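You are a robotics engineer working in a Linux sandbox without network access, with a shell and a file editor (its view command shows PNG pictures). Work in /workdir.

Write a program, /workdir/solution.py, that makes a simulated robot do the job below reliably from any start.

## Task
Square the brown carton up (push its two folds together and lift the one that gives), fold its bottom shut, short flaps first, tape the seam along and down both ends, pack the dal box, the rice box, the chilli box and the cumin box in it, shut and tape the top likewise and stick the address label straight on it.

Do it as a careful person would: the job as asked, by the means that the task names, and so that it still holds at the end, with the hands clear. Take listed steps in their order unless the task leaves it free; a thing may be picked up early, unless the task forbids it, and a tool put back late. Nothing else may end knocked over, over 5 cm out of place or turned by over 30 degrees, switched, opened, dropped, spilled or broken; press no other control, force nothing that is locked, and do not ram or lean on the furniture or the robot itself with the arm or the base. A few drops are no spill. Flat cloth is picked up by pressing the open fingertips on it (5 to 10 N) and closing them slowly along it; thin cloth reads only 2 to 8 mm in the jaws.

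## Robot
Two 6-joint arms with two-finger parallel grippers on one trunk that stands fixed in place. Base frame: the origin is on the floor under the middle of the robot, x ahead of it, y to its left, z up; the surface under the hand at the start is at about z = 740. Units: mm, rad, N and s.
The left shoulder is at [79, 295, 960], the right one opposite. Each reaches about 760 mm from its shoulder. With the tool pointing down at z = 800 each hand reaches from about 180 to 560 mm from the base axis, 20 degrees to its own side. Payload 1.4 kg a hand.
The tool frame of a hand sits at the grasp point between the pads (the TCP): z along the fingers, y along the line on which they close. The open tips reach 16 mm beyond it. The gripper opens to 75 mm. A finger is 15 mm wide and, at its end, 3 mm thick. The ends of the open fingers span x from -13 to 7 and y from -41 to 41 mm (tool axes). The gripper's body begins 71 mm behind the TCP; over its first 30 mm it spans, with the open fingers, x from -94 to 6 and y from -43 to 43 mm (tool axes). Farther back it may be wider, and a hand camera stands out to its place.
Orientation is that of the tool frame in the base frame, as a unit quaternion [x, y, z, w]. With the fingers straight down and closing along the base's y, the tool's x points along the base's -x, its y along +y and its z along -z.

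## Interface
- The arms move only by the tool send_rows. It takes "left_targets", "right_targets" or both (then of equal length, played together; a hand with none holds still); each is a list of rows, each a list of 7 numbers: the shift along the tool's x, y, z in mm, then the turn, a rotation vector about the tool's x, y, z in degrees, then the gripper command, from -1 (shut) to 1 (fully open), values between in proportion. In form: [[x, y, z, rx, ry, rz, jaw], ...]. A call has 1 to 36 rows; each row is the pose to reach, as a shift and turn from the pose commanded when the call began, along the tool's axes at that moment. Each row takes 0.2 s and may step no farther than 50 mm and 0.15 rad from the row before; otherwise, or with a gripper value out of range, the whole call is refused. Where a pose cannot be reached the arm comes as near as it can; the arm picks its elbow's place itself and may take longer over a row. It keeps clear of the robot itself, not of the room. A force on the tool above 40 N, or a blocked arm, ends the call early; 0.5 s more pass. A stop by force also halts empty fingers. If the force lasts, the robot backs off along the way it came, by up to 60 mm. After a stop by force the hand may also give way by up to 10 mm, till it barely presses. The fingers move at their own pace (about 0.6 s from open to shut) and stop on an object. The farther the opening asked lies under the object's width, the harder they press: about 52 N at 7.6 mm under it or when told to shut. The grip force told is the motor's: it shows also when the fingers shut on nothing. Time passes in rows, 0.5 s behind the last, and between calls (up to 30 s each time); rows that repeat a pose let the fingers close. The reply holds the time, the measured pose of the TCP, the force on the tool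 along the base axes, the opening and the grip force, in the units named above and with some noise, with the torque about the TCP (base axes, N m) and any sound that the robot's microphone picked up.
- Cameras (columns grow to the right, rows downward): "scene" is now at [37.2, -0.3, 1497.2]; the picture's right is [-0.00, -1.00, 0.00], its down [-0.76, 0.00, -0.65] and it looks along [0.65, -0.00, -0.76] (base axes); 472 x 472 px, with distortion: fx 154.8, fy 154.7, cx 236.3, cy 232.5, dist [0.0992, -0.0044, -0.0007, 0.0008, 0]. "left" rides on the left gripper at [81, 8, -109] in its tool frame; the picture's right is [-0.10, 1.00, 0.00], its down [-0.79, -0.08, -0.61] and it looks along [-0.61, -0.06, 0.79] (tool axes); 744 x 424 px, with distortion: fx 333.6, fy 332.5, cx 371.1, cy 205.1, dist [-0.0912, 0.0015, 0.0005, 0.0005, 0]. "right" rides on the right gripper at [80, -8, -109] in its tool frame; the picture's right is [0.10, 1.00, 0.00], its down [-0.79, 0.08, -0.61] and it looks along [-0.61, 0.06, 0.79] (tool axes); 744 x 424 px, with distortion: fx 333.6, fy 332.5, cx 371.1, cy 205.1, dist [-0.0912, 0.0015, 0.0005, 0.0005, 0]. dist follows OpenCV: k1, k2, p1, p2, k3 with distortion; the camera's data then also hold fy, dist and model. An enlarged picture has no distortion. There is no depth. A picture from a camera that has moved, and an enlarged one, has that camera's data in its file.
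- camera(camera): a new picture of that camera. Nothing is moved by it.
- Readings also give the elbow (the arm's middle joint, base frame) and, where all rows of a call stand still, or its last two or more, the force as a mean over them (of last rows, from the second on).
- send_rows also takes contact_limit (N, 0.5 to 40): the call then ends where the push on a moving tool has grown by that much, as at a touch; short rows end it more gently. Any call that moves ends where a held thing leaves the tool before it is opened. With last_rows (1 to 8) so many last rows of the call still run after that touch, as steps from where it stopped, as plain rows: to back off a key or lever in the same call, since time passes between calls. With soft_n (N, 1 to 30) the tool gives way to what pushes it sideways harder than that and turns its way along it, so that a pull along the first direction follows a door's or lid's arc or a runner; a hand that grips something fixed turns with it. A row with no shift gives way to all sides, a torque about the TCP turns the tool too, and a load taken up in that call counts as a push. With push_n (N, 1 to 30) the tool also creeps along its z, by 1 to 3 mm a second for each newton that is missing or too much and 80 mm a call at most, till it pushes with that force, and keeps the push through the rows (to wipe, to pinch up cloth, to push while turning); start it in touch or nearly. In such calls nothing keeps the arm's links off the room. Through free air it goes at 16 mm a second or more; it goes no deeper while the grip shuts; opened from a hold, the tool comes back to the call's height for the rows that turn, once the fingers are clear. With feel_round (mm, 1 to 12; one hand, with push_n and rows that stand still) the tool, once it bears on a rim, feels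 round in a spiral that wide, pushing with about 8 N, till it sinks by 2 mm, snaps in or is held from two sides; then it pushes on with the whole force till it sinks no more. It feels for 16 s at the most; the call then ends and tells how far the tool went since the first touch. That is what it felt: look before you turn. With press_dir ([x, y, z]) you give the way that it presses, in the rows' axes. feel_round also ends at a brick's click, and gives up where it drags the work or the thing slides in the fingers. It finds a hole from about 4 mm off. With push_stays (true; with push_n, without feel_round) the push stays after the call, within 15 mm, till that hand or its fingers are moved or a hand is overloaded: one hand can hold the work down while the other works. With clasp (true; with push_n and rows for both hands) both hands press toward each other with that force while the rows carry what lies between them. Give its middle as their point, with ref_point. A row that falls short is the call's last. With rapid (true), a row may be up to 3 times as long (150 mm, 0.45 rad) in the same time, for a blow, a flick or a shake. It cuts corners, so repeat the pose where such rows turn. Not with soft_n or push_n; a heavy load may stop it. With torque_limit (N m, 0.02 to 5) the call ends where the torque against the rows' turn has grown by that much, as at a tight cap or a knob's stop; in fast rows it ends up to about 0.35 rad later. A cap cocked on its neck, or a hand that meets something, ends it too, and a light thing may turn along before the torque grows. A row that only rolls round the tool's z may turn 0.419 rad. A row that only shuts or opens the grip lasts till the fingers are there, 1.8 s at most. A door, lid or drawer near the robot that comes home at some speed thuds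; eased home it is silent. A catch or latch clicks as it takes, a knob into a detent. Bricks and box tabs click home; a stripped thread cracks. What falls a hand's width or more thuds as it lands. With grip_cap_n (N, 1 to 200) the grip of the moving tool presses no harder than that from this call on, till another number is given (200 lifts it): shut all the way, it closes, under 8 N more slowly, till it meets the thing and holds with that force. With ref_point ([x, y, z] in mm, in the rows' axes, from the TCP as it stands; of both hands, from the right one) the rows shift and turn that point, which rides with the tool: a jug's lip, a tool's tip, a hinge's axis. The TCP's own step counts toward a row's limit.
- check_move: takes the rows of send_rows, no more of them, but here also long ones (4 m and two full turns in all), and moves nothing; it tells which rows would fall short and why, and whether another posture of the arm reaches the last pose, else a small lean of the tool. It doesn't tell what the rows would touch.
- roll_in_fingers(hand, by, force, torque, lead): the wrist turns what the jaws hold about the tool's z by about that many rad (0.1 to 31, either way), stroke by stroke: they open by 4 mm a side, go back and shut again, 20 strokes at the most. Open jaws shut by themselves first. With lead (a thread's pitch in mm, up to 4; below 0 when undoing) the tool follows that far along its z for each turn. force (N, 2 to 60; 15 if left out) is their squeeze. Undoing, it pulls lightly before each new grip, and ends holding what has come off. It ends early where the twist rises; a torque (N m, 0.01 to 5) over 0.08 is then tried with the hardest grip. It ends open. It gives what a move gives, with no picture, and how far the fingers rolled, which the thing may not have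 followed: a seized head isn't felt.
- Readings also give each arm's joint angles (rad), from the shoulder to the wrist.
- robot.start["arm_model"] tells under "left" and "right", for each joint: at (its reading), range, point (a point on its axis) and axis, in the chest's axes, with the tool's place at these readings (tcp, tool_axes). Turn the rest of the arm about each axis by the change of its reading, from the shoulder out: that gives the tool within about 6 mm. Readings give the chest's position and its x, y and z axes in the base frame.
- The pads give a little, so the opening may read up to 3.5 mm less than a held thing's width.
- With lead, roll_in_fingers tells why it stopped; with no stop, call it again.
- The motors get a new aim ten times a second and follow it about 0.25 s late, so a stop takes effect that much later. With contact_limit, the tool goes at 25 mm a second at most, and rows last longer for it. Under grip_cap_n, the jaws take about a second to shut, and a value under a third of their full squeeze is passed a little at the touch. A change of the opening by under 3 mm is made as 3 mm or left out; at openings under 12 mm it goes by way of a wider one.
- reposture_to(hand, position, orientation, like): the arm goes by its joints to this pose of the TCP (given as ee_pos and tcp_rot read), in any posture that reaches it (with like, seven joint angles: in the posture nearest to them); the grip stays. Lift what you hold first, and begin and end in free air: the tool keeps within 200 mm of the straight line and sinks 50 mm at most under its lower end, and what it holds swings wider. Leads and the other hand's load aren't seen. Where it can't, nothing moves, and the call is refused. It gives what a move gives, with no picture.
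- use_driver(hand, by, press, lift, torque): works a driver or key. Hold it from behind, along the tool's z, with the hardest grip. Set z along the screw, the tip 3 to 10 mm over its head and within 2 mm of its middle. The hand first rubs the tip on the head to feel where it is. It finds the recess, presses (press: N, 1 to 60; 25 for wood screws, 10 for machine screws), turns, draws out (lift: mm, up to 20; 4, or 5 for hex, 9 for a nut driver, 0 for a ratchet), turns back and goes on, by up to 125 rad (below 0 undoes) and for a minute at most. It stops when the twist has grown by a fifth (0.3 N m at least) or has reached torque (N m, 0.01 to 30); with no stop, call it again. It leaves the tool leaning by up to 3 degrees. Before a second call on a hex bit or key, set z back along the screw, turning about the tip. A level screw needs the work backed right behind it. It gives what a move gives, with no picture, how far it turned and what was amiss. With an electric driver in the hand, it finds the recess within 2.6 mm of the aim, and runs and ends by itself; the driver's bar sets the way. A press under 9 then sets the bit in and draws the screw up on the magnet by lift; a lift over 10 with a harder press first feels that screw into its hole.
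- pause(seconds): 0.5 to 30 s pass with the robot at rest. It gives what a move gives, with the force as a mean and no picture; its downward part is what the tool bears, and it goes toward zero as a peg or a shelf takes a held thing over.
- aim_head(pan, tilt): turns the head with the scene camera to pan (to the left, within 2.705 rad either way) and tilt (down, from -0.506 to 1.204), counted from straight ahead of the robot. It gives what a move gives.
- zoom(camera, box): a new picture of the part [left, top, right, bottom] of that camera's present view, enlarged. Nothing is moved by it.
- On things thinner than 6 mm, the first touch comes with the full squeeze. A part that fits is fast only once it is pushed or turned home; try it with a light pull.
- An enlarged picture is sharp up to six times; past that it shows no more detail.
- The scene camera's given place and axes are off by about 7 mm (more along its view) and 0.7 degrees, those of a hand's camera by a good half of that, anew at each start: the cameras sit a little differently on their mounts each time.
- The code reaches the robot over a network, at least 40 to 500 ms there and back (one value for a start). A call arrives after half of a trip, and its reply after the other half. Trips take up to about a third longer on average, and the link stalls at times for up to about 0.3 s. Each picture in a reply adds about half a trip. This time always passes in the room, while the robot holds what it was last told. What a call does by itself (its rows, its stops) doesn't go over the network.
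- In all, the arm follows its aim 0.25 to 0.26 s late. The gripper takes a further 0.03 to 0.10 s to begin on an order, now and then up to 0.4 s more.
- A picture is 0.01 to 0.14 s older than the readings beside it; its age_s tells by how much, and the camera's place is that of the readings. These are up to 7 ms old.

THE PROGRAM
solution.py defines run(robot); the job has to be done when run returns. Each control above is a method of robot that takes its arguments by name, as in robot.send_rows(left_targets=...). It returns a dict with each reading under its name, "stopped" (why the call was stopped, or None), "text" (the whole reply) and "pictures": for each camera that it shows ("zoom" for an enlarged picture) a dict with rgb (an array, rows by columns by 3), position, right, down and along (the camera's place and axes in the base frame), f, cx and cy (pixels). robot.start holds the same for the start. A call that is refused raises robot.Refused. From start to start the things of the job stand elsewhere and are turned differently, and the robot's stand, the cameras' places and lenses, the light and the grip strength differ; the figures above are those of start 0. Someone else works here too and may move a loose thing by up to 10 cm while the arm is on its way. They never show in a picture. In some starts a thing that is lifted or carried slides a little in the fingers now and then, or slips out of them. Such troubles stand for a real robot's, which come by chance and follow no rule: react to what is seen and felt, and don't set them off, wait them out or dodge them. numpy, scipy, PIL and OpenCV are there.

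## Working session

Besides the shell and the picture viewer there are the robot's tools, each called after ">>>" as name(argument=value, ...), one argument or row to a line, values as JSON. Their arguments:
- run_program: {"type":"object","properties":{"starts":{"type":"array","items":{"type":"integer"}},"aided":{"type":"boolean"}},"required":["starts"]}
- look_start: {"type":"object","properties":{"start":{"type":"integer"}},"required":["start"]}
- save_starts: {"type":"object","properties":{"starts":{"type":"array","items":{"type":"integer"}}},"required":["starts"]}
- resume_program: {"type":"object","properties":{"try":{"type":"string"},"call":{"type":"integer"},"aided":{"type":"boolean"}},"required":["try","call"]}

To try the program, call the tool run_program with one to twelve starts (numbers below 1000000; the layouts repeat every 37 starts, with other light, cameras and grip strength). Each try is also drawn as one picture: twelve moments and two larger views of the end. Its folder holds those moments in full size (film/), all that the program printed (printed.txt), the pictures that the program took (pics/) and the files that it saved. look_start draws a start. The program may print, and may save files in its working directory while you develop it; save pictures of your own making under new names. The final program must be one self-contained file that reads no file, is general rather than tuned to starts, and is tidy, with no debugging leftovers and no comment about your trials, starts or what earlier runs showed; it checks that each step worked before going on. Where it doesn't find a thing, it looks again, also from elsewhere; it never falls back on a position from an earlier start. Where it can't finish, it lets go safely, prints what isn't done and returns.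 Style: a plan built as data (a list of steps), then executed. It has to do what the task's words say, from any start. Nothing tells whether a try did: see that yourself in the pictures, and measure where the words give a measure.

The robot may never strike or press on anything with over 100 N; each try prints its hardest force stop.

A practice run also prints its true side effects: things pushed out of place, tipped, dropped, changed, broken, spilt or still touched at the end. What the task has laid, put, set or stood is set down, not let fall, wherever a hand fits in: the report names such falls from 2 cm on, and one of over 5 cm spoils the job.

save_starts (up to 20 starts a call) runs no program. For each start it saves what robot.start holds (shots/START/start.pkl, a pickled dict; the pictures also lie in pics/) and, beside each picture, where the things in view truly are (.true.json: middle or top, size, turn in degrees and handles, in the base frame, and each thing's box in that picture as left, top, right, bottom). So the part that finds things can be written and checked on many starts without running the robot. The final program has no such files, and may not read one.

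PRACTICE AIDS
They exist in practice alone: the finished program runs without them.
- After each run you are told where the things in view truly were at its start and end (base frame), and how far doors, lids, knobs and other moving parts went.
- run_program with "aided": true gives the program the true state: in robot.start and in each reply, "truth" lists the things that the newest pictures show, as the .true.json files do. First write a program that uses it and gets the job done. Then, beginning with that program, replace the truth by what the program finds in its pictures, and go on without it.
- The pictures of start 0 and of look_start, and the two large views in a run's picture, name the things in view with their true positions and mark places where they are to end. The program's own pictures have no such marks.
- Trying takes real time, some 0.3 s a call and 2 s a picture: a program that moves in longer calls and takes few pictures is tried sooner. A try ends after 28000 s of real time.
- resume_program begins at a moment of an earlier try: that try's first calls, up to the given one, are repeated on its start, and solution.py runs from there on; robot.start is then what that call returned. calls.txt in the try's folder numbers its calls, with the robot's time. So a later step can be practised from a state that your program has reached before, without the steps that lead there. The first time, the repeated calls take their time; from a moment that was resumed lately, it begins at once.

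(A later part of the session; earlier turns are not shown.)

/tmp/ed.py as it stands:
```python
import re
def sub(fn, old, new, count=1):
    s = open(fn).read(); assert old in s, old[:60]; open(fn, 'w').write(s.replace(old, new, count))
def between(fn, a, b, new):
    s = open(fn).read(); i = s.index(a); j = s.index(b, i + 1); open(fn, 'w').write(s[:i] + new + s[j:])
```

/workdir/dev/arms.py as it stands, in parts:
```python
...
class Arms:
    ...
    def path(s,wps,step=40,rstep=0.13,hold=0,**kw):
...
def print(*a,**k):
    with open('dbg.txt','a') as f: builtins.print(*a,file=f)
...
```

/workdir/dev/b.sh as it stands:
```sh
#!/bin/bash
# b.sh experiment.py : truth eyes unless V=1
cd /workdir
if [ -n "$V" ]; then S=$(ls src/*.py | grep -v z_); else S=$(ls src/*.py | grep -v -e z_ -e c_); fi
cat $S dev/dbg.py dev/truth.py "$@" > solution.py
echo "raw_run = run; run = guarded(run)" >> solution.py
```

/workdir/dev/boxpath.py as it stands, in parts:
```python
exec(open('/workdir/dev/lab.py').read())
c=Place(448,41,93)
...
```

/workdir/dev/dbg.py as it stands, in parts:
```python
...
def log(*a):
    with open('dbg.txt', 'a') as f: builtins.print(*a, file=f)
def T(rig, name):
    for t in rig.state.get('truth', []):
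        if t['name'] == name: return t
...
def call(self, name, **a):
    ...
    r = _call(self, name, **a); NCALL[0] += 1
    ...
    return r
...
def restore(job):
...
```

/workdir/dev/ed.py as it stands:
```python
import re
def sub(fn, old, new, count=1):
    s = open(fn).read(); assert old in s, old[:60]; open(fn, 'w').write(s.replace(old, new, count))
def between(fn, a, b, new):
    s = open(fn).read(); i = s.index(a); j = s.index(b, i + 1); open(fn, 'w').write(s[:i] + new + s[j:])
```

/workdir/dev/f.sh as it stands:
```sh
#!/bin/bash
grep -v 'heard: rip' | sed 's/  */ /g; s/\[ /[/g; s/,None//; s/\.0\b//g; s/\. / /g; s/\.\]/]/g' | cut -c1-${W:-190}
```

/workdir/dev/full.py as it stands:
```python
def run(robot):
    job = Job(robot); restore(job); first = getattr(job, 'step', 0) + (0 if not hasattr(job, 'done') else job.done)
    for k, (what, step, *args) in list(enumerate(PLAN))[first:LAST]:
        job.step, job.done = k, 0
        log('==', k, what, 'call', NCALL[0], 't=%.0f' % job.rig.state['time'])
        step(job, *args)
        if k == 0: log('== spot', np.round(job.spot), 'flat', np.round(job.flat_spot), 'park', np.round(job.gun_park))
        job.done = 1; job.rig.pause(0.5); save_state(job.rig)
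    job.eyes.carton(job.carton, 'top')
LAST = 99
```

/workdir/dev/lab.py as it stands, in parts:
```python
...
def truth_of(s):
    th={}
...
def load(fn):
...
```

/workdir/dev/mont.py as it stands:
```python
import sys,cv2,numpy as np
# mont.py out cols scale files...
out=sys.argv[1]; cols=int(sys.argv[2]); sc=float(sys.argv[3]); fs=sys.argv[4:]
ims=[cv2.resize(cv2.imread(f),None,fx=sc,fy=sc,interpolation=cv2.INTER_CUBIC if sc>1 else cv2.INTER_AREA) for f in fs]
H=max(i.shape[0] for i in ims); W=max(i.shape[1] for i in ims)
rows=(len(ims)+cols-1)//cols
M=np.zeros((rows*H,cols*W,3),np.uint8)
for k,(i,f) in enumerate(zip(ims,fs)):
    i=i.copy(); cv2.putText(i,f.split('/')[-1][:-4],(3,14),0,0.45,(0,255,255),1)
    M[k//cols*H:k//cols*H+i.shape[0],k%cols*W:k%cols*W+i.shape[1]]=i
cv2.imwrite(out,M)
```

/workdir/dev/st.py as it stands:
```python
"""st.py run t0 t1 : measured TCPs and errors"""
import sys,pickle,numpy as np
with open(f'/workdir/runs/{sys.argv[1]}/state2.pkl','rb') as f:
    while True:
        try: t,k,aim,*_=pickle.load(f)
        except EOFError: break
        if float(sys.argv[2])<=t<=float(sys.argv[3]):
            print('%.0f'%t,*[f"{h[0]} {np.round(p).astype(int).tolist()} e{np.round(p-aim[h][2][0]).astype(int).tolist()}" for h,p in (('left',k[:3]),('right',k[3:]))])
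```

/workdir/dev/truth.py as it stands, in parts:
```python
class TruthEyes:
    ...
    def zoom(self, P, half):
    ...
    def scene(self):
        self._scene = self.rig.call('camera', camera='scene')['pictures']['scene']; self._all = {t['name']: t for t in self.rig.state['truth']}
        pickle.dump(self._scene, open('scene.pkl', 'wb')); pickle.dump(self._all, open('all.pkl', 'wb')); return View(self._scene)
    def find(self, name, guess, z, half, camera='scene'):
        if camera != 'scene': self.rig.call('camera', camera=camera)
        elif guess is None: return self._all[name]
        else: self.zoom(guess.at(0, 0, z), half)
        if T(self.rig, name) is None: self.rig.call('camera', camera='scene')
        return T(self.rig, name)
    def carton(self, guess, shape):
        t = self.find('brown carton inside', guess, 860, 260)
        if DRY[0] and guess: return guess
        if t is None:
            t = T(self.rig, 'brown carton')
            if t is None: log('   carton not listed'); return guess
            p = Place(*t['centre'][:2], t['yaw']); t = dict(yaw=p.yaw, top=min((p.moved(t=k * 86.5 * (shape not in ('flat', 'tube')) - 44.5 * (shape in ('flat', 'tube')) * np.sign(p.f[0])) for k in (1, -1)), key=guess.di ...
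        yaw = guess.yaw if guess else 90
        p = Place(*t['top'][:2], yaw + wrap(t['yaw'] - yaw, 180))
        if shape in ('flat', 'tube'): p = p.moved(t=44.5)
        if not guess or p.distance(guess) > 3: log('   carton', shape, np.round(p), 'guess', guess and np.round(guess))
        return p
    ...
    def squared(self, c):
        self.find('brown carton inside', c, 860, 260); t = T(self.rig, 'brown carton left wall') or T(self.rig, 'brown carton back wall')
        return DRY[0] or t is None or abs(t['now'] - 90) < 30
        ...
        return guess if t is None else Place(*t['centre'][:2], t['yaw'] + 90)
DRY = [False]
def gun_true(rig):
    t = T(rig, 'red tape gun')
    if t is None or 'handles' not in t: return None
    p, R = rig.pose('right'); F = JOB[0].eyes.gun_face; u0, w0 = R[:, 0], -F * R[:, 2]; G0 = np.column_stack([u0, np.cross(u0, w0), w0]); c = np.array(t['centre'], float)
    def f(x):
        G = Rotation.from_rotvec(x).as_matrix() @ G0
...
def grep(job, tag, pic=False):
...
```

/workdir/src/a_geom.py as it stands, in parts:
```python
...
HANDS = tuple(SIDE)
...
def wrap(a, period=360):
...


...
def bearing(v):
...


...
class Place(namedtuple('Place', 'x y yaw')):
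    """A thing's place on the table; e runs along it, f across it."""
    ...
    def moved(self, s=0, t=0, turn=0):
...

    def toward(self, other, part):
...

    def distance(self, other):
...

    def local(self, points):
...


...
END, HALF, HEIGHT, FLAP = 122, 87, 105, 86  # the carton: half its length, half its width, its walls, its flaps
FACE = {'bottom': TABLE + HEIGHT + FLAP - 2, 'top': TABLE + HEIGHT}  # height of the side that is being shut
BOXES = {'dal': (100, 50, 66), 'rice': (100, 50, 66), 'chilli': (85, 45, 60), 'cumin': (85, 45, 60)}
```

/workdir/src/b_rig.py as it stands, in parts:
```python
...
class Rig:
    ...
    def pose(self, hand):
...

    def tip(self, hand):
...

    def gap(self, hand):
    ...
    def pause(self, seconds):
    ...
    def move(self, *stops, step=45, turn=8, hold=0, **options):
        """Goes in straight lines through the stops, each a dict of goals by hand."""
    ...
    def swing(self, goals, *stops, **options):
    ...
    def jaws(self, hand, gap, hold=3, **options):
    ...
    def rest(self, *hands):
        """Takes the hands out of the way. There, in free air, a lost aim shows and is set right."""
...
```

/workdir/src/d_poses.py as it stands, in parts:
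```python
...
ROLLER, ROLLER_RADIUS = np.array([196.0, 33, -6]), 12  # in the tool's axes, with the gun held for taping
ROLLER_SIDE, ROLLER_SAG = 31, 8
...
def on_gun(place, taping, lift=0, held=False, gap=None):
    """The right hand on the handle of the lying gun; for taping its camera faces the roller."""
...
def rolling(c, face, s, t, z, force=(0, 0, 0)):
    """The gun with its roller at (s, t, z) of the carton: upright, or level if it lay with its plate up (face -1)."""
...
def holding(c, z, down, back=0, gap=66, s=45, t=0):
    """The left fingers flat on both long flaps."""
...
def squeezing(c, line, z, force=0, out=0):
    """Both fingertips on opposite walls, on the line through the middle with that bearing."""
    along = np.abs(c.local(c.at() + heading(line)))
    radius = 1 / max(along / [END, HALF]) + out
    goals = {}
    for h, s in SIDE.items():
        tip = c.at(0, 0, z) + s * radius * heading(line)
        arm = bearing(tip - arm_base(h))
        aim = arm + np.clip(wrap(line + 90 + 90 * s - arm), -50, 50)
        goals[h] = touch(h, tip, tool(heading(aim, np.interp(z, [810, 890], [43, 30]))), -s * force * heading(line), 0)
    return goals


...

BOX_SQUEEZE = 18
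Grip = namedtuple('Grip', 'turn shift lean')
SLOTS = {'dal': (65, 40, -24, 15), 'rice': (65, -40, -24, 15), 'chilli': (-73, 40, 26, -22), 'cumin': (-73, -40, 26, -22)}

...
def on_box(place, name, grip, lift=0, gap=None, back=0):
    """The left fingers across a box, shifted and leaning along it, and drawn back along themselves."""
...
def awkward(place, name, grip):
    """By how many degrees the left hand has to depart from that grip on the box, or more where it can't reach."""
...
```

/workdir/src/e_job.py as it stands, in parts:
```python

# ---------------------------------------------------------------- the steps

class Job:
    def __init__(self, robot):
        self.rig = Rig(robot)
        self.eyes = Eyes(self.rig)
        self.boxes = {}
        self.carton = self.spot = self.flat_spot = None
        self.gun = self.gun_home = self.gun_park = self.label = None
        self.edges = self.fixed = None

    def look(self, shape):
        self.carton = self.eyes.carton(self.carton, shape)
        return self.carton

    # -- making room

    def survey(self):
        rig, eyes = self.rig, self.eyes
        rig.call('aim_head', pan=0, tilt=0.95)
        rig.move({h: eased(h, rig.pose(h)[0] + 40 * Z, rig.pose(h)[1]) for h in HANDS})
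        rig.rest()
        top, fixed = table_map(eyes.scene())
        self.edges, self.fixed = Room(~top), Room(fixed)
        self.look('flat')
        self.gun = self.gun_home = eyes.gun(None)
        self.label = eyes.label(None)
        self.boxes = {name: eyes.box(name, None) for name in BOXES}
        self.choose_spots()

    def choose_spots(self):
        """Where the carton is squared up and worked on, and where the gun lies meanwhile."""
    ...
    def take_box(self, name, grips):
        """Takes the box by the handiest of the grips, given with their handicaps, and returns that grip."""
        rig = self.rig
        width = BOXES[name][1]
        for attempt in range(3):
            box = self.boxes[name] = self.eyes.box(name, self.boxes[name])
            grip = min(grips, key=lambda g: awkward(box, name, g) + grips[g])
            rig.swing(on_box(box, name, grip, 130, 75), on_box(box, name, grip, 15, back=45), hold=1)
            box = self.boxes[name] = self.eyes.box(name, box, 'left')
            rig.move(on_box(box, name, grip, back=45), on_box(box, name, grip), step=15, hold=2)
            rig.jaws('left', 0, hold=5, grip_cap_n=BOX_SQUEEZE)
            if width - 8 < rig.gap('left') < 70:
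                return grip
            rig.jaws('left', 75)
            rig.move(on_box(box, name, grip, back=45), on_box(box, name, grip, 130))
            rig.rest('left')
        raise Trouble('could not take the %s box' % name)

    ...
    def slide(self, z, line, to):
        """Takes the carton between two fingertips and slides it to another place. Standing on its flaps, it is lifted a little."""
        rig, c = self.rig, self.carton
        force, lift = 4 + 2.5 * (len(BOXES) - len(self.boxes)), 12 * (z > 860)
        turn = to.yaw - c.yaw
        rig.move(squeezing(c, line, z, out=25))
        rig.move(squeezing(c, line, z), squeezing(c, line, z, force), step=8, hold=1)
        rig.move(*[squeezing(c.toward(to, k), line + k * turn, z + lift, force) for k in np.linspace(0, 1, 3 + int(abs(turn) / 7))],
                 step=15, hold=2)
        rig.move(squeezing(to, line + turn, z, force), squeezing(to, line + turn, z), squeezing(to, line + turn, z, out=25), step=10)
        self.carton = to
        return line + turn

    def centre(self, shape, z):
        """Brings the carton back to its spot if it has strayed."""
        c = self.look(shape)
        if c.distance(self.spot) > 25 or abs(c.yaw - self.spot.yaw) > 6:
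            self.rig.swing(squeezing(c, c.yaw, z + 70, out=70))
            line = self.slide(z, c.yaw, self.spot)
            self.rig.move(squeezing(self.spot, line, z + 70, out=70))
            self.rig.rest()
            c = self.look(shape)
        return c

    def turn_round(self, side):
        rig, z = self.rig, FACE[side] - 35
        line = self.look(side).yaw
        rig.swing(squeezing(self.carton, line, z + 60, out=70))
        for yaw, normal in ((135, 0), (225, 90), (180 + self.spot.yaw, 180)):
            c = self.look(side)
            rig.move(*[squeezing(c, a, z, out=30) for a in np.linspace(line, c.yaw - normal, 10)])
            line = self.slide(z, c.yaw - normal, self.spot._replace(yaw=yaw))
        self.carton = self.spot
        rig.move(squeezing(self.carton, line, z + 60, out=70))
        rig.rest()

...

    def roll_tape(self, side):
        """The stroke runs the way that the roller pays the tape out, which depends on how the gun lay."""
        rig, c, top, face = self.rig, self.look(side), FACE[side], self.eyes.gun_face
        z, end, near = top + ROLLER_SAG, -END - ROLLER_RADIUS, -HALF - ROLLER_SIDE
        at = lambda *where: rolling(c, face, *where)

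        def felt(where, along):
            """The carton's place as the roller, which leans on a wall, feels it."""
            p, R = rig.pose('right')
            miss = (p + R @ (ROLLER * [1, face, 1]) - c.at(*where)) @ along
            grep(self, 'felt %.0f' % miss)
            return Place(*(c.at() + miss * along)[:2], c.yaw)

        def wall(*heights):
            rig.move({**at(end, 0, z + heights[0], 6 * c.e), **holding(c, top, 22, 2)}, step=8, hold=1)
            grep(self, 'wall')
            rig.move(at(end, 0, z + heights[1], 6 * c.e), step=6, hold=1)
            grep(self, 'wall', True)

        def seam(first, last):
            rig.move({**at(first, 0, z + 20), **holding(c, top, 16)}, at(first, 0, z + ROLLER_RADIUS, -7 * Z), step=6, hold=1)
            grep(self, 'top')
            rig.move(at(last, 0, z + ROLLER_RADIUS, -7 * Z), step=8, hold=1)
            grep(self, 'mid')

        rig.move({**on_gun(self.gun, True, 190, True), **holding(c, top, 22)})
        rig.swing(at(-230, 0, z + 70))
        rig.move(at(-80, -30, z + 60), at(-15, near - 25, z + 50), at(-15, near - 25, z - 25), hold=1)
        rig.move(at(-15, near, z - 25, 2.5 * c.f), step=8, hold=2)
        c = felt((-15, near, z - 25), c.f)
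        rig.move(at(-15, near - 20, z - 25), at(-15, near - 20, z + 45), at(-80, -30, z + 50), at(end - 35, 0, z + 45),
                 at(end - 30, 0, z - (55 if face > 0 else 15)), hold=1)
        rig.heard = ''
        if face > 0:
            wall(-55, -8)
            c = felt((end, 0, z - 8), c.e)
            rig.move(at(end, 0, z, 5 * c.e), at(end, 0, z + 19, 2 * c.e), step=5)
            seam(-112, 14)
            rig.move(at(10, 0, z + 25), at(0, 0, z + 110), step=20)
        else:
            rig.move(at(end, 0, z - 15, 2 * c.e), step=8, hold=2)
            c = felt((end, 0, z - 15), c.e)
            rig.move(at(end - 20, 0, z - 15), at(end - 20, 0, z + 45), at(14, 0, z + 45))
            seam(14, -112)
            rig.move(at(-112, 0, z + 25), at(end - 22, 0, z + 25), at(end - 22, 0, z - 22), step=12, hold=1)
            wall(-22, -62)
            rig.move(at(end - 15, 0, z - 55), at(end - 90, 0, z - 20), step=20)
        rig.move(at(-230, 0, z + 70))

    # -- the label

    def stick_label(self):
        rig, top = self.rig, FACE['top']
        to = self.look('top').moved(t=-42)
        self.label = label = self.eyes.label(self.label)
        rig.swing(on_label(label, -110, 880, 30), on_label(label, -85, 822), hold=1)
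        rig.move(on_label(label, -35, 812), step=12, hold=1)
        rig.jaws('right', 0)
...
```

```bash
cd /workdir; cat runs/072_start17/dbg.txt | W=175 dev/f.sh | sed -E 's/^.*(Trouble)/\1/; s/ lw:8[0-9.]*//' | grep -v -e '^above' -e '^in ' -e '^half' -e 'carton open' | tail -50
```

```text
long t=816 l tip[350 2 829] e[0 0 0] F[0 0 1] g0 | r tip[472 23 856] e[23 16 51] F[1 1 9] g0 i:([437,33,748],92) ftf:50.2
== 19 hold the top down call 122 t=828
creased t=828 i:([437,33,748],92)
held t=839 l tip[434 79 843] e[67 -36 83] F[-1 0 19] g66 i:([437,33,748],92)
== 20 tape one end and half the seam of the top call 127 t=841
felt 3 t=865 l tip[435 79 843] e[68 -36 83] F[0 -1 20] g66 | r tip[343 -10 1033] e[-3 -3 -17] F[-3 0 -4] g22 C:([350,30,792],92,90)
 roller true [-14 -116] 834 err [-1 -4 -0]
wall t=872 l tip[432 76 844] e[63 -34 81] F[-1 -1 18] g66 | r tip[467 -121 1001] e[2 -37 -59] F[0 -6 -6] g22 C:([350,30,792],92,90)
 roller true [-134 2] 799 err [-2 -8 -2]
wall t=874 l tip[432 75 844] e[63 -34 81] F[0 0 18] g66 | r tip[467 -119 1039] e[3 -33 -67] F[1 -6 -6] g22 C:([350,30,792],92,90)
 roller true [-133 -2] 837 err [-3 -7 -3]
felt 8 t=874 l tip[432 75 844] e[63 -34 81] F[0 0 18] g66 | r tip[467 -119 1039] e[3 -33 -67] F[1 -6 -6] g22 C:([350,30,792],92,90)
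 roller true [-133 -2] 837 err [-3 -7 -3]
top t=881 l tip[437 83 846] e[43 -27 62] F[0 -1 14] g66 | r tip[465 -97 1055] e[3 1 20] F[-2 -1 4] g22 C:([350,30,792],92,90)
 roller true [-118 -7] 857 err [-2 -5 2]
mid t=885 l tip[437 83 846] e[43 -27 62] F[1 -2 14] g66 | r tip[463 25 1057] e[4 -4 20] F[-1 -2 2] g22 C:([350,30,792],92,90)
 roller true [0 -2] 857 err [-2 -5 1]
 ## 887 heard: snap
taped t=913 C:([350,30,792],92,90)
== 21 turn the carton round call 159 t=915
 carton top [432 33 208] guess [448 41 225]
 ## 958 right hand out of reach, approached as far as the arm can: row 16 (row 16: the arm would meet the robot's body; short by 20 mm and 0.105 rad)
 !! resync right [66 -14 -2]
== 22 hold the top down call 187 t=977
 carton top [419 51 76] guess [448 41 93]
 carton top [420 50 76] guess [448 41 93]
creased t=997 C:([504,29,792],-104,90)
held t=1010 l tip[432 95 849] e[39 -42 83] F[0 0 22] g66 C:([504,29,792],-104,90)
== 23 tape the other end and half of the top call 202 t=1012
felt -20 t=1036 l tip[432 94 849] e[38 -42 82] F[0 0 23] g66 | r tip[328 84 945] e[-3 1 -14] F[0 2 -2] g22 C:([504,29,792],-104,90)
 roller true [60 -137] 754 err [1 1 1]
 ## 1037 right hand out of reach, approached as far as the arm can: row 2 (row 2: the arm would meet the robot's body; short by 28 mm and 0.052 rad)
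wall t=1040 l tip[408 93 849] e[35 -42 76] F[0 0 21] g66 | r tip[317 158 973] e[-73 221 -74] F[-1 0 -2] g22 C:([504,29,792],-104,90)
 roller true [135 -165] 769 err [-4 -31 -26]
wall t=1043 l tip[408 93 849] e[35 -42 76] F[-1 -1 20] g66 | r tip[319 153 1012] e[-70 218 -83] F[0 1 -5] g22 C:([504,29,792],-104,90)
 roller true [148 -164] 827 err [-3 -9 -4]
felt 291 t=1043 l tip[408 93 849] e[35 -42 76] F[-1 -1 20] g66 | r tip[319 153 1012] e[-70 218 -83] F[0 1 -5] g22 C:([504,29,792],-104,90)
 roller true [148 -164] 827 err [-3 -9 -4]
 ## 1046 right hand out of reach, approached as far as the arm can: row 10 (row 10: the arm would meet the other arm; short by 7 mm and 0 rad)
 ## 1047 right hand out of reach, approached as far as the arm can: row 1 (row 1: the arm would meet the other arm; short by 5 mm and 0 rad)
 !! reach left 24 36 [552 462 732] [-28 90 15 86 45 -116] 0 ['tape_half:922', 'roll_tape:970', 'seam:953']
 !! reach right 34 36 [443 203 1037] [68 75 15 5 172 -4] 0 ['tape_half:922', 'roll_tape:970', 'seam:953']
top t=1063 l tip[548 424 750] e[-7 -24 26] F[-3 -4 7] g66 | r tip[330 224 957] e[-130 23 -82] F[0 -2 -4] g22 C:([504,29,792],-104,90)
 roller true [175 -179] 759 err [-2 -7 -4]
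 !! reach right 4 6 [431 211 1002] [69 79 15 4 173 -6] 0 ['tape_half:922', 'roll_tape:970', 'seam:955']
 ## 1064 right hand out of reach, approached as far as the arm can: row 3 (row 3: joint 5 at its end (1 is at the shoulder); short by 8 mm and 0.017 rad)
mid t=1064 l tip[548 424 750] e[-7 -24 26] F[-3 -3 7] g66 | r tip[326 230 951] e[-121 21 -52] F[1 -5 -2] g22 C:([504,29,792],-104,90)
 roller true [180 -183] 754 err [-2 -7 -3]
 !! reach right 3 8 [432 213 1079] [69 72 15 -5 173 -1] 0 ['run:1194', 'tape_half:922', 'roll_tape:971']
Trouble: a move ended early: stopped in row 34 (right hand): the force on the tool passed its limit at 47 N (the readings are from after the stop); the commanded pose
```

```bash
cd /workdir; cat runs/072_start17/dbg.txt | W=165 dev/f.sh | sed -E 's/ lw:8[0-9.]*//' | grep -E '^( packed|bridge|near|long|eased|== 1[78])' ; python3 dev/st.py 072_start17 915 998 | cut -c1-100 | awk 'NR%2==0'; grep -n 'call' runs/072_start17/calls.txt | head -2
```

```text
 packed dal [28 38] 780 -6 3
 packed rice [54 -28] 780 3 0
 packed chilli [-72 36] 777 2 0
 packed cumin [-74 -30] 777 1 0
== 17 fold the short flaps of the top call 95 t=730
bridge t=772 l tip[414 97 831] e[7 -3 9] F[0 1 1] g0 | r tip[467 78 817] e[25 18 63] F[-3 -2 13] g0 i:([440,35,748],93) ltf:107.5 rtf:105.7
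== 18 fold the long flaps of the top call 106 t=777
near t=786 l tip[427 52 875] e[29 -22 39] F[0 0 5] g0 | r tip[467 78 816] e[25 18 63] F[-3 -3 14] g0 i:([440,35,748],93) ltf:107.8 rtf:105.8 ftf:65.2
long t=796 l tip[418 46 844] e[42 -28 44] F[0 1 9] g0 | r tip[477 -127 946] e[-1 1 -3] F[0 -1 -1] g0 i:([438,34,748],92)
eased t=807 l tip[335 1 828] e[0 0 -1] F[-1 0 2] g0 | r tip[543 26 884] e[1 -1 -6] F[2 1 -1] g0 i:([438,33,748],92) rtf:85.8 ftf:51.7
long t=816 l tip[350 2 829] e[0 0 0] F[0 0 1] g0 | r tip[472 23 856] e[23 16 51] F[1 1 9] g0 i:([437,33,748],92) ftf:50.2
920 l [424, 239, 877] e[2, 1, 1] r [440, -174, 876] e[1, -1, 0]
924 l [427, 193, 819] e[1, 0, 0] r [438, -128, 818] e[-1, -1, -1]
931 l [388, 165, 831] e[-22, 71, -64] r [493, -74, 803] e[43, -67, -16]
939 l [544, 112, 820] e[0, 1, 2] r [336, -27, 819] e[2, -1, 1]
945 l [512, 101, 816] e[87, 42, 9] r [360, -18, 818] e[-58, -47, -83]
954 l [358, 129, 817] e[-1, 0, -2] r [525, -51, 820] e[1, 1, 1]
959 l [557, 118, 814] e[-1, 2, -5] r [300, -59, 820] e[9, -17, 2]
967 l [451, 178, 819] e[24, 56, -26] r [421, -88, 815] e[-16, -51, -34]
971 l [431, 246, 875] e[1, 0, -1] r [476, -164, 875] e[23, 1, -2]
977 l [270, 558, 1037] e[0, -2, -3] r [271, -561, 1040] e[1, -1, 0]
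983 l [446, 206, 817] e[-3, 0, -2] r [381, -106, 819] e[1, -1, 0]
989 l [448, 178, 819] e[21, 57, -26] r [418, -88, 810] e[-18, -51, -38]
993 l [430, 247, 883] e[0, 1, -3] r [453, -165, 884] e[0, 1, -2]
```

```bash
cd /workdir; cat runs/072_start17/dbg.txt | W=150 dev/f.sh | sed -E 's/ lw:8[0-9.]*//' | sed -n '2,14p'; python3 - <<'EOF'
import glob,pickle
import cv2, numpy as np
f=sorted(glob.glob('/workdir/runs/072_start17/pics/*_zoom.png'))
print([x[-12:-9] for x in f[:14]])
EOF
python3 dev/mont.py v/a.png 2 0.8 $(ls runs/072_start17/pics/*_zoom.png | sed -n '5p;6p')
```

```text
== 13 pack the dal box call 0 t=545
above t=568 l tip[449 59 980] e[-5 -1 -10] F[0 0 -3] g49 C:([361,29,792],96,90)
half t=574 l tip[479 81 817] e[-3 -4 -9] F[0 0 -2] g49 C:([361,29,792],96,90)
in t=576 l tip[482 79 791] e[0 -5 4] F[1 -1 2] g49 C:([361,49,792],97,90)
 carton open [447 60 97] guess [447 38 96]
 packed dal [28 38] 780 -6 3
== 14 pack the rice box call 24 t=589
above t=608 l tip[427 75 982] e[-3 -4 -7] F[0 -1 -3] g49 C:([361,49,792],97,90)
half t=613 l tip[402 82 873] e[0 -13 49] F[1 2 19] g49 C:([361,49,792],97,90) ftf:-4.7
half t=617 l tip[393 96 817] e[0 -6 -8] F[0 1 -2] g49 C:([341,48,792],95,90)
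 ## 618 the left forearm leant on something, up to 9 N
in t=618 l tip[397 93 794] e[4 -9 9] F[0 -2 2] g49 C:([341,48,792],95,90)
 carton open [424 57 96] guess [447 60 97]
['262', '264', '265', '271', '275', '282', '285', '287', '288', '294', '297', '306', '315', '317']
```

View /workdir/v/a.png

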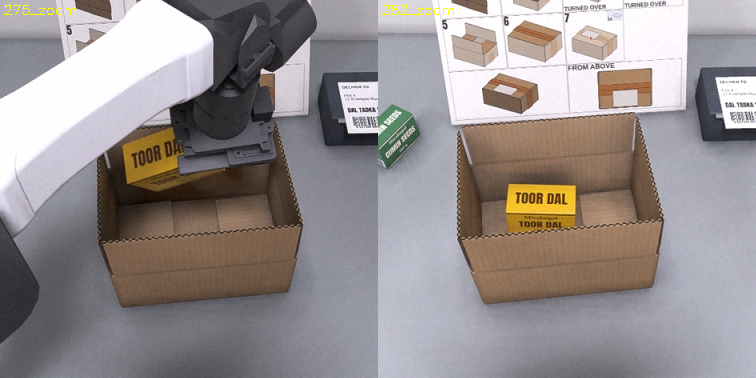

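```bash
cd /workdir; cat > dev/e23.py <<'EOF'
def run(robot):
    job = Job(robot); restore(job); job.survey(); rig = job.rig
    for name, force, grip in (('dal', 30, Grip(0, -22, 12)), ('rice', 52, Grip(0, -22, 12)), ('chilli', 30, Grip(0, 22, -16)), ('cumin', 52, Grip(0, 0, 0))):
        global BOX_SQUEEZE; BOX_SQUEEZE = force
        g = job.take_box(name, {grip: 0, grip._replace(turn=180): 0}); box = job.boxes[name]
        out = []
        rig.move(on_box(box, name, g, 15), step=25)
        for k in range(3):
            rig.call('camera', camera='left'); t = T(rig, name + ' box'); out.append(t and t['tilt']); rig.pause(6)
        log(name, force, 'gap', rig.gap('left'), 'grip', rig.state['left_grip_force'], 'tilts', out, 'awk', round(awkward(box, name, g)))
        rig.move(on_box(box, name, g), step=10); rig.jaws('left', 75); rig.move(on_box(box, name, g, back=45), on_box(box, name, g, 130)); rig.rest('left')
EOF
dev/b.sh dev/e23.py
```

```text
(no output)
```

>>> run_program(
  starts=[7],
  aided=true,
)

```text
start 7: the program ran to its end; ended at 160 s after 69 calls; force stops 0; side effects: kit chilli broken; kit cumin broken; picture: runs/073_start7/film.png
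truly, at the start (base frame, mm): dal box middle [325.0, 212.0, 773.0], turned 136.0 degrees; brown carton inside top [411.0, -1.0, 828.0], turned -85.0 degrees; rice box middle [560.0, 304.0, 773.0], turned 102.0 degrees; chilli box middle [635.0, 34.0, 770.0], turned -93.0 degrees; cumin box middle [468.0, 210.0, 770.0], turned 0.0 degrees; address label middle [659.0, -411.0, 815.0], turned -89.0 degrees; brown carton back bottom flap middle [378.0, -175.0, 752.0], turned to 0.0 degrees (shut 90.0, open 0.0); brown carton front bottom flap middle [362.0, -6.0, 742.0], turned to 0.0 degrees (shut 90.0, open 0.0); brown carton back wall middle [471.0, -166.0, 752.0], turned to 178.0 degrees (shut 90.0, open 0.0); brown carton left bottom flap middle [362.0, 30.0, 749.0], turned to 0.0 degrees (shut 90.0, open 0.0); brown carton left wall middle [452.0, 38.0, 749.0], turned to 2.0 degrees (shut 90.0, open 0.0); brown carton back top flap middle [565.0, -157.0, 752.0], turned to 0.0 degrees (shut 90.0, open 0.0); brown carton front top flap middle [549.0, 12.0, 742.0], turned to 0.0 degrees (shut 90.0, open 0.0); brown carton left top flap middle [541.0, 47.0, 749.0], turned to 0.0 degrees (shut 90.0, open 0.0); red tape gun middle [436.0, -494.0, 769.0], turned 12.0 degrees
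truly, at the end (base frame, mm): brown carton middle [455.0, 3.0, 742.0], turned -85.0 degrees; dal box middle [328.0, 206.0, 773.0], turned 137.0 degrees; brown carton inside top [411.0, -1.0, 828.0], turned -85.0 degrees; rice box middle [560.0, 303.0, 773.0], turned 103.0 degrees; chilli box middle [639.0, 37.0, 770.0], turned -81.0 degrees; cumin box middle [471.0, 208.0, 770.0], turned 2.0 degrees; address label middle [659.0, -411.0, 815.0], turned -89.0 degrees; red tape gun middle [436.0, -494.0, 769.0], turned 12.0 degrees
truly, parts that move: brown carton back bottom flap turns from 90 (shut) to 0 (open) degrees: 0 at the start, 0 to 0 on the way, 0 at the end; brown carton front bottom flap turns from 90 (shut) to 0 (open) degrees: 0 at the start, 0 to 0 on the way, 0 at the end; brown carton back wall turns from 90 (shut) to 0 (open) degrees: 178 at the start, 178 to 178 on the way, 178 at the end; brown carton left bottom flap turns from 90 (shut) to 0 (open) degrees: 0 at the start, 0 to 0 on the way, 0 at the end; brown carton left wall turns from 90 (shut) to 0 (open) degrees: 2 at the start, 2 to 2 on the way, 2 at the end; brown carton back top flap turns from 90 (shut) to 0 (open) degrees: 0 at the start, 0 to 0 on the way, 0 at the end; brown carton front top flap turns from 90 (shut) to 0 (open) degrees: 0 at the start, 0 to 0 on the way, 0 at the end; brown carton left top flap turns from 90 (shut) to 0 (open) degrees: 0 at the start, 0 to 0 on the way, 0 at the end
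```

```bash
cd /workdir; cat runs/073_start7/dbg.txt | W=200 dev/f.sh
```

```text
 carton flat [455 3 95] guess None
 gun [436, -494, 769] 12 0 guess None
dal 30 gap 48.8 grip 28.3 tilts [4, 5, 5] awk 2
rice 52 gap 45.9 grip 40.7 tilts [1, 1, 1] awk 2
 ## 93 heard: crack
chilli 30 gap 40.9 grip 26.4 tilts [14, 15, 15] awk 19
 ## 131 heard: crack
cumin 52 gap 38 grip 41.4 tilts [1, 1, 1] awk 1
```

```bash
cd /workdir
cat > /tmp/p.py <<'EOF'
exec(open('dev/ed.py').read())
J,P='src/e_job.py','src/d_poses.py'
sub(P, "BOX_SQUEEZE = 18\n", "SQUEEZE = {'dal': 36, 'rice': 36, 'chilli': 14, 'cumin': 14}\n")
sub(J, "grip_cap_n=BOX_SQUEEZE", "grip_cap_n=SQUEEZE[name]")
sub(P, "'dal': (65, 40, -24, 15), 'rice': (65, -40, -24, 15)", "'dal': (62, 39, -20, 15), 'rice': (62, -39, -20, 15)")
sub(P, "        aim = arm + np.clip(wrap(line + 90 + 90 * s - arm), -50, 50)", "        aim = arm - s * np.clip(s * wrap(arm - line - 90 - 90 * s), np.interp(tip[0], [300, 380], [10, -50]), 50)")
between(J, "        force, lift = 4 + 2.5", "    def centre(", '''        force, lift, turn = 4 + 0.6 * (len(BOXES) - len(self.boxes)), 12 * (z > 860), to.yaw - c.yaw
        on = lambda place, *how: squeezing(place, line + place.yaw - c.yaw, *how)
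        tips = lambda: np.array([*(rig.tip('left') + rig.tip('right'))[:2] / 2, bearing(rig.tip('left') - rig.tip('right'))])
        rig.move(on(c, z, 0, 25))
        rig.move(on(c, z), on(c, z, force), step=8, hold=1)
        wanted, aim = tips() + to - np.array(c), to
        rig.move(*[on(c.toward(to, k), z + lift, force) for k in np.linspace(0, 1, 3 + int(abs(turn) / 7))], step=15, hold=2)
        for attempt in range(3):
            lag = wrap(wanted - tips())
            grep(self, 'lag %s' % lag.round())
            if np.all(np.abs(lag) < [6, 6, 2]):
                break
            aim = Place(*(to + np.clip(aim + lag - to, -25, 25)))
            rig.move(on(aim, z + lift, force), step=10, hold=2)
        rig.move(on(to, z, force), on(to, z), on(to, z, 0, 25), step=10)
        self.carton = to
        return line + turn

''')
EOF
python3 /tmp/p.py; dev/b.sh dev/full.py;  FACE=1 L=1 S=17 python3 dev/dry2.py 2>&1 | grep -v -e '^== [0-9]' -e 'low 7[12]' -e fold_ | tail -6;  dev/b.sh dev/full.py; grep -E '^== 2[01]' runs/072_start17/dbg.txt; grep -c . runs/072_start17/calls.txt; grep -E '(^| )91[3-6]' runs/072_start17/calls.txt | cut -c1-80 | head
```

```text
== spot [448.  41.  93.] flat [447.  66.  93.] park [ 360. -500.   38.]
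dry ok 1118 s 356 calls
== 20 tape one end and half the seam of the top call 127 t=841
== 21 turn the carton round call 159 t=915
440
369 913.4 s send_rows
370 913.6 s zoom
371 913.9 s zoom
372 915.2 s pause
373 915.4 s zoom
374 915.8 s camera
```

>>> resume_program(
  try="072_start17",
  call=372,
  aided=true,
)

```text
start 17: the program ran to its end; ended at 1168 s after 118 calls; force stops 0; side effects: none; picture: runs/074_start17/film.png
truly, at the start (base frame, mm): dal box middle [352.0, 357.0, 773.0], turned 149.0 degrees; brown carton inside top [457.0, 147.0, 828.0], turned -117.0 degrees; rice box middle [372.0, 510.0, 773.0], turned 170.0 degrees; chilli box middle [477.0, 361.0, 770.0], turned 113.0 degrees; cumin box middle [631.0, 359.0, 770.0], turned -28.0 degrees; address label middle [674.0, -233.0, 815.0], turned -88.0 degrees; brown carton back bottom flap middle [336.0, 18.0, 752.0], turned to 0.0 degrees (shut 90.0, open 0.0); brown carton right bottom flap middle [323.0, -15.0, 745.0], turned to -0.0 degrees (shut 90.0, open 0.0); brown carton back wall middle [419.0, -25.0, 752.0], turned to 178.0 degrees (shut 90.0, open 0.0); brown carton front bottom flap middle [413.0, 169.0, 742.0], turned to 0.0 degrees (shut 90.0, open 0.0); brown carton back top flap middle [503.0, -67.0, 752.0], turned to 0.0 degrees (shut 90.0, open 0.0); brown carton left bottom flap middle [433.0, 199.0, 749.0], turned to 0.0 degrees (shut 90.0, open 0.0); brown carton left wall middle [513.0, 158.0, 749.0], turned to 2.0 degrees (shut 90.0, open 0.0); brown carton front top flap middle [580.0, 84.0, 742.0], turned to 0.0 degrees (shut 90.0, open 0.0); brown carton left top flap middle [593.0, 117.0, 749.0], turned to 0.0 degrees (shut 90.0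, open 0.0)
truly, at the end (base frame, mm): brown carton middle [517.0, 73.0, 792.0], turned -99.0 degrees; dal box middle [390.0, 66.0, 779.0], turned 74.0 degrees; rice box middle [450.0, 29.0, 780.0], turned -98.0 degrees; chilli box middle [406.0, 167.0, 777.0], turned -98.0 degrees; cumin box middle [472.0, 156.0, 777.0], turned 80.0 degrees; address label middle [395.0, 96.0, 845.0], turned -10.0 degrees; red tape gun middle [460.0, -353.0, 769.0], turned -3.0 degrees
truly, parts that move: brown carton back bottom flap turns from 90 (shut) to 0 (open) degrees: 0 at the start, 0 to 90.3 on the way, 90 at the end; brown carton right bottom flap turns from 90 (shut) to 0 (open) degrees: -0 at the start, -0 to 90.3 on the way, 89.7 at the end; brown carton back wall turns from 90 (shut) to 0 (open) degrees: 178 at the start, 91.3 to 178 on the way, 91.3 at the end; brown carton front bottom flap turns from 90 (shut) to 0 (open) degrees: 0 at the start, 0 to 0 on the way, 0 at the end; brown carton back top flap turns from 90 (shut) to 0 (open) degrees: 0 at the start, -1.6 to 90.3 on the way, 90.2 at the end; brown carton left bottom flap turns from 90 (shut) to 0 (open) degrees: 0 at the start, 0 to 90.1 on the way, 89.7 at the end; brown carton left wall turns from 90 (shut) to 0 (open) degrees: 2 at the start, 2 to 88.7 on the way, 88.7 at the end; brown carton front top flap turns from 90 (shut) to 0 (open) degrees: 0 at the start, -4.7 to 90.3 on the way, 90.2 at the end
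```

```bash
cd /workdir; cat runs/074_start17/dbg.txt | W=150 dev/f.sh | sed -E 's/^.*(Trouble)/\1/; s/ lw:8[0-9.]*//; s/^(lag [^t]*).*/\1/' | grep -v -e '^wall' -e '^top' -e '^mid' | tail -40
```

```text
restored 915.2 915.2
== 21 turn the carton round call 0 t=915
lag [-2 2 7] 
lag [1 0 -1] 
 carton top [435 31 122] guess [448 41 135]
lag [6 -2 14] 
lag [0 -0 -0] 
 carton top [425 26 213] guess [448 41 225]
lag [7 -1 7] 
lag [-2 -2 1] 
== 22 hold the top down call 31 t=974
 carton top [425 48 83] guess [448 41 93]
lag [5 -4 2] 
 carton top [425 47 83] guess [448 41 93]
creased t=993 C:([511,36,792],-97,90)
held t=1005 l tip[432 93 846] e[50 -38 81] F[1 -1 22] g66 C:([511,36,792],-97,90)
== 23 tape the other end and half of the top call 47 t=1007
felt 3 t=1030 l tip[432 92 846] e[50 -39 81] F[0 -1 22] g66 | r tip[327 17 1030] e[-3 -3 -13] F[-3 0 -4] g22 C:([511,36,792],-97,90)
 roller true [-20 -118] 829 err [-4 -5 -1]
 roller true [-139 4] 798 err [-2 -11 -2]
 roller true [-138 -2] 839 err [-5 -9 -2]
felt 5 t=1039 l tip[430 87 847] e[48 -37 80] F[-1 -1 18] g66 | r tip[432 -109 1041] e[0 -34 -64] F[0 -6 -6] g22 C:([511,36,792],-97,90)
 roller true [-138 -2] 839 err [-5 -9 -2]
 ## 1045 heard: snap
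 roller true [-146 -19] 826 err [-2 -4 0]
 roller true [-122 -25] 814 err [-1 -10 2]
taped t=1079 C:([517,73,792],-99,90)
== 24 stick the label on call 78 t=1081
 carton top [432 87 81] guess [425 47 83]
== 25 put the tape gun back call 101 t=1141
```

```bash
cd /workdir; cat runs/074_start17/dbg.txt | W=190 dev/f.sh | grep -E '^(wall|top|mid)'; python3 dev/st.py 074_start17 1036 1050 | cut -c1-120;  python3 dev/mont.py v/a.png 2 0.8 $(ls runs/074_start17/pics/*_zoom.png | tail -1) $(ls runs/074_start17/film/* | tail -1)
```

```text
wall t=1037 l tip[430 87 847] e[48 -37 80] F[0 -1 20] g66 | r tip[432 -111 1000] e[-3 -38 -58] F[0 -7 -4] g22 C:([511,36,792],-97,90)
wall t=1039 l tip[430 87 847] e[48 -37 80] F[-1 -1 18] g66 | r tip[432 -109 1041] e[0 -34 -64] F[0 -6 -6] g22 C:([511,36,792],-97,90)
top t=1045 l tip[433 93 848] e[31 -29 61] F[0 0 14] g66 | r tip[430 -91 1025] e[-2 -2 -16] F[0 0 -4] g22 C:([511,37,792],-97,90)
mid t=1050 l tip[433 93 848] e[31 -29 61] F[1 0 15] g66 | r tip[443 -8 999] e[-5 -43 -41] F[-2 -8 -4] g22 C:([515,53,792],-97,90)
1037 l [430, 103, 850] e[48, -37, 80] r [416, -110, 997] e[-3, -38, -58]
1039 l [430, 103, 850] e[48, -37, 80] r [416, -108, 1038] e[0, -34, -64]
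1041 l [430, 103, 850] e[48, -37, 80] r [418, -94, 1076] e[0, -2, -28]
1045 l [433, 109, 851] e[31, -29, 61] r [414, -90, 1023] e[-2, -2, -16]
1050 l [433, 110, 851] e[31, -29, 61] r [427, -5, 998] e[-5, -43, -41]
```

View /workdir/v/a.png

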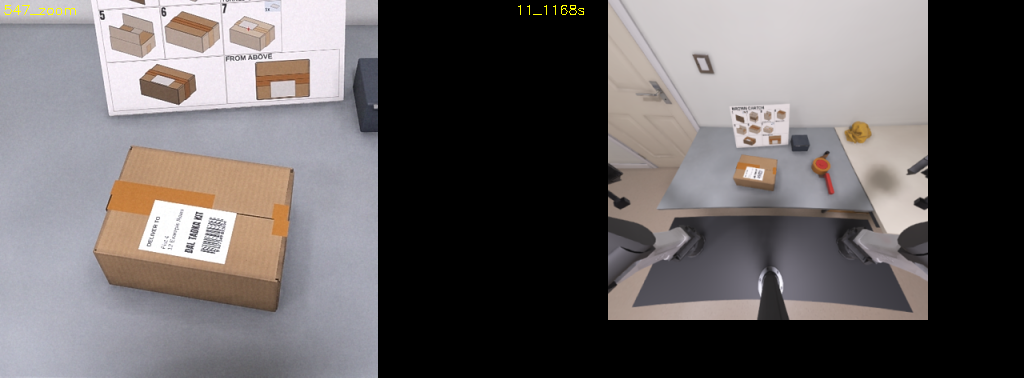

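```bash
cd /workdir
cat > /tmp/p.py <<'EOF'
exec(open('dev/ed.py').read())
J,P='src/e_job.py','src/d_poses.py'
sub(J, "4 + 0.6 * (len(BOXES)", "4 + 1.5 * (len(BOXES)")
between(J, "        c = self.look(shape)\n        if c.distance(self.spot) > 25", "    def turn_round", '''        c, aim = self.look(shape), self.spot
        for attempt in range(2):
            if c.distance(self.spot) < 25 and abs(c.yaw - self.spot.yaw) < 6:
                break
            self.rig.swing(squeezing(c, c.yaw, z + 70, out=70))
            line = self.slide(z, c.yaw, aim)
            self.rig.move(squeezing(aim, line, z + 70, out=70))
            self.rig.rest()
            c = self.look(shape)
            aim = aim.moved(turn=np.clip(aim.yaw - c.yaw, -12, 12))
        return c

''')
between(J, "    def roll_tape(self, side):", "    # -- the label", '''    def roll_tape(self, side):
        """The stroke runs the way that the roller pays the tape out, which depends on how the gun lay."""
        rig, top = self.rig, FACE[side]
        gun = Roller(rig, self.look(side), self.eyes.gun_face)
        end, near, crest = -END - ROLLER_RADIUS, -HALF - ROLLER_SIDE, top + ROLLER_RADIUS
        rig.move({**on_gun(self.gun, True, 190, True), **holding(gun.c, top, 22)}, step=30)
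        rig.swing(gun.at(-230, 0, top + 70))
        gun.fly((-80, -30, top + 60), (-15, near - 25, top + 50), (-15, near - 25, top - 25))
        gun.roll(-15, near, top - 25, across=2.5, feel=True)
        grep(self, 'side')
        gun.fly((-15, near - 20, top - 25), (-15, near - 20, top + 45), (-80, -30, top + 50), (end - 35, 0, top + 45))
        if gun.face > 0:
            gun.fly((end - 30, 0, top - 58))
            rig.move(holding(gun.c, top, 22, 2))
            gun.roll(end, 0, top - 58, along=6)
            grep(self, 'wall')
            gun.roll(end, 0, top - 8, along=6, feel=True)
            grep(self, 'wall', True)
            gun.roll(end, 0, crest + 4, along=2)
            rig.move(holding(gun.c, top, 16))
            gun.roll(-110, 0, crest + 4)
            gun.roll(-110, 0, crest, down=7)
            grep(self, 'top')
            gun.roll(14, 0, crest, down=7)
            grep(self, 'mid')
            gun.fly((10, 0, top + 25), (0, 0, top + 110))
        else:
            gun.fly((end - 30, 0, top - 15))
            gun.roll(end, 0, top - 15, along=2, feel=True)
            gun.fly((end - 20, 0, top - 15), (end - 20, 0, top + 45), (14, 0, top + 45))
            gun.roll(14, 0, crest, down=7)
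            grep(self, 'mid')
            gun.roll(-114, 0, crest, down=7)
            grep(self, 'top')
            gun.fly((-114, 0, top + 25), (end - 22, 0, top + 25))
            gun.roll(end - 15, 0, top - 10)
            rig.move(holding(gun.c, top, 22, 2))
            gun.roll(end, 0, top - 10, along=6)
            grep(self, 'wall')
            gun.roll(end, 0, top - 60, along=6)
            grep(self, 'wall', True)
            gun.fly((end - 15, 0, top - 55), (end - 90, 0, top - 20))
        gun.fly((-230, 0, top + 70))

''')
sub(J, '''# ---------------------------------------------------------------- the steps
''', '''# ---------------------------------------------------------------- the steps

class Roller:
    """Leads the roller of the held gun over the carton, and makes up for what the soft arm lags."""

    def __init__(self, rig, c, face):
        self.rig, self.c, self.face = rig, c, face
        self.trim = ROLLER_SAG * Z

    def at(self, *where, push=np.zeros(3)):
        return rolling(self.c, self.face, *(where + self.trim), push @ [self.c.e, self.c.f, Z])

    def fly(self, *stops):
        self.rig.move(*[self.at(*where) for where in stops], step=30, hold=1)

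    def roll(self, *where, along=0, across=0, down=0, feel=False):
        """Goes there, pushing one way. With feel, the wall that it pushes on corrects the carton's place."""
        push = np.array([along, across, -down])
        self.trim = np.where(push, ROLLER_SAG * Z, self.trim)
        for attempt in range(3):
            self.rig.move(self.at(*where, push=push), step=7, hold=1)
            p, R = self.rig.pose('right')
            roller = p + R @ (ROLLER * [1, self.face, 1])
            miss = np.array([*self.c.local(roller), roller[2]]) - where
            if np.abs(miss[push == 0]).max() < 3.5:
                break
            self.trim = self.trim - np.where(push, 0, np.clip(miss, -15, 15))
        if feel:
            self.c = self.c.moved(*np.clip(miss * (push != 0), -25, 25)[:2])

''')
EOF
python3 /tmp/p.py; dev/b.sh dev/full.py; for F in 1 -1; do FACE=$F L=1 S=17 python3 dev/dry2.py 2>&1 | grep -v -e '^== [0-9]' -e 'low 7[12]' -e fold_ | tail -4; done;  dev/b.sh dev/full.py
```

```text
== spot [448.  41.  93.] flat [447.  66.  93.] park [ 360. -500.   38.]
dry ok 1197 s 420 calls
== spot [448.  41.  93.] flat [447.  66.  93.] park [ 360. -500.   38.]
dry ok 1232 s 430 calls
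```

```bash
cd /workdir; cat > /tmp/p.py <<'EOF'
exec(open('dev/ed.py').read())
T='dev/truth.py'
sub(T, "        pickle.dump(self._scene, open('scene.pkl'", """        if HEADS and not DRY[0]:
            keep = self._scene; c = self._all.get('brown carton inside'); P = np.array([*c['top'][:2], 745.]) - [0, 80, 0] if c else np.array([450., -50, 745])
            for pan, tilt in HEADS:
                self.rig.call('aim_head', pan=pan, tilt=tilt); self._scene = None; self.zoom(P, 290); record(self.rig, 'head', (pan, tilt))
            self._scene = keep
        pickle.dump(self._scene, open('scene.pkl'""")
sub(T, "        if T(self.rig, name) is None: self.rig.call('camera', camera='scene')\n        return T(self.rig, name)", """        pics = self.rig.state.get('pictures')
        if T(self.rig, name) is None: self.rig.call('camera', camera='scene')
        record(self.rig, name, (camera, guess and tuple(guess), getattr(self, 'shape', None)), pics)
        return T(self.rig, name)""")
sub(T, "        t = self.find('brown carton inside', guess, 860, 260)\n        if DRY", "        self.shape = shape; t = self.find('brown carton inside', guess and guess.moved(-85 * (shape == 'flat')), 745 if shape == 'flat' else 850, 290 if shape == 'flat' else 240)\n        if DRY")
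sub(T, "DRY = [False]", """DRY = [False]
HEADS = [(0.7, 0.95), (-0.7, 0.95), (0.55, 0.3), (-0.55, 0.3), (0, 0.2), (0, 1.2), (0, 0.95)]
def record(rig, name, info, pics=None):
    if DRY[0]: return
    pic = dict(list((pics or rig.state['pictures']).values())[0]); pic['rgb'] = cv2.imencode('.png', pic['rgb'])[1]
    with open('looks.pkl', 'ab') as f: pickle.dump(dict(name=name, info=info, pic=pic, truth={t['name']: t for t in rig.state.get('truth', [])}, time=rig.state['time'], poses={h: rig.pose(h) for h in HANDS}), f)""")
sub(T, "        self.find('brown carton inside', c, 860, 260); t = T", "        self.shape = 'tube'; self.find('brown carton inside', c, 860, 260); t = T")
s=open('dev/lab.py').read()+'''
def looks(run):
    out=[]
    with open(f'runs/{run}/looks.pkl','rb') as f:
        while True:
            try: d=pickle.load(f)
            except EOFError: return out
            d['pic']['rgb']=cv2.imdecode(d['pic']['rgb'],1); d['run']=run; out.append(d)
'''
open('dev/lab.py','w').write(s)
EOF
python3 /tmp/p.py; dev/b.sh dev/full.py; FACE=1 L=1 S=17 python3 dev/dry2.py 2>&1 | tail -1;  dev/b.sh dev/full.py; python3 - <<'EOF'
import os; os.chdir('/workdir'); exec(open('dev/lab.py').read())
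print([round(truth_of(s).get('brown carton inside',{}).get('yaw',0)) for s in range(37) if os.path.exists(f'shots/{s}')])
EOF
```

```text
dry ok 1197 s 420 calls
[-83, -109, -106, -100, -101, -99, -90, -85, -110, -110, -90, -90, -85, -84, -65, -97, -102, -117, -87, -89, -122, -73, -60, -84, -80, -81, -82, -87, -69, -78, -132, -95, -87, -88, -139, -90, -84]
```

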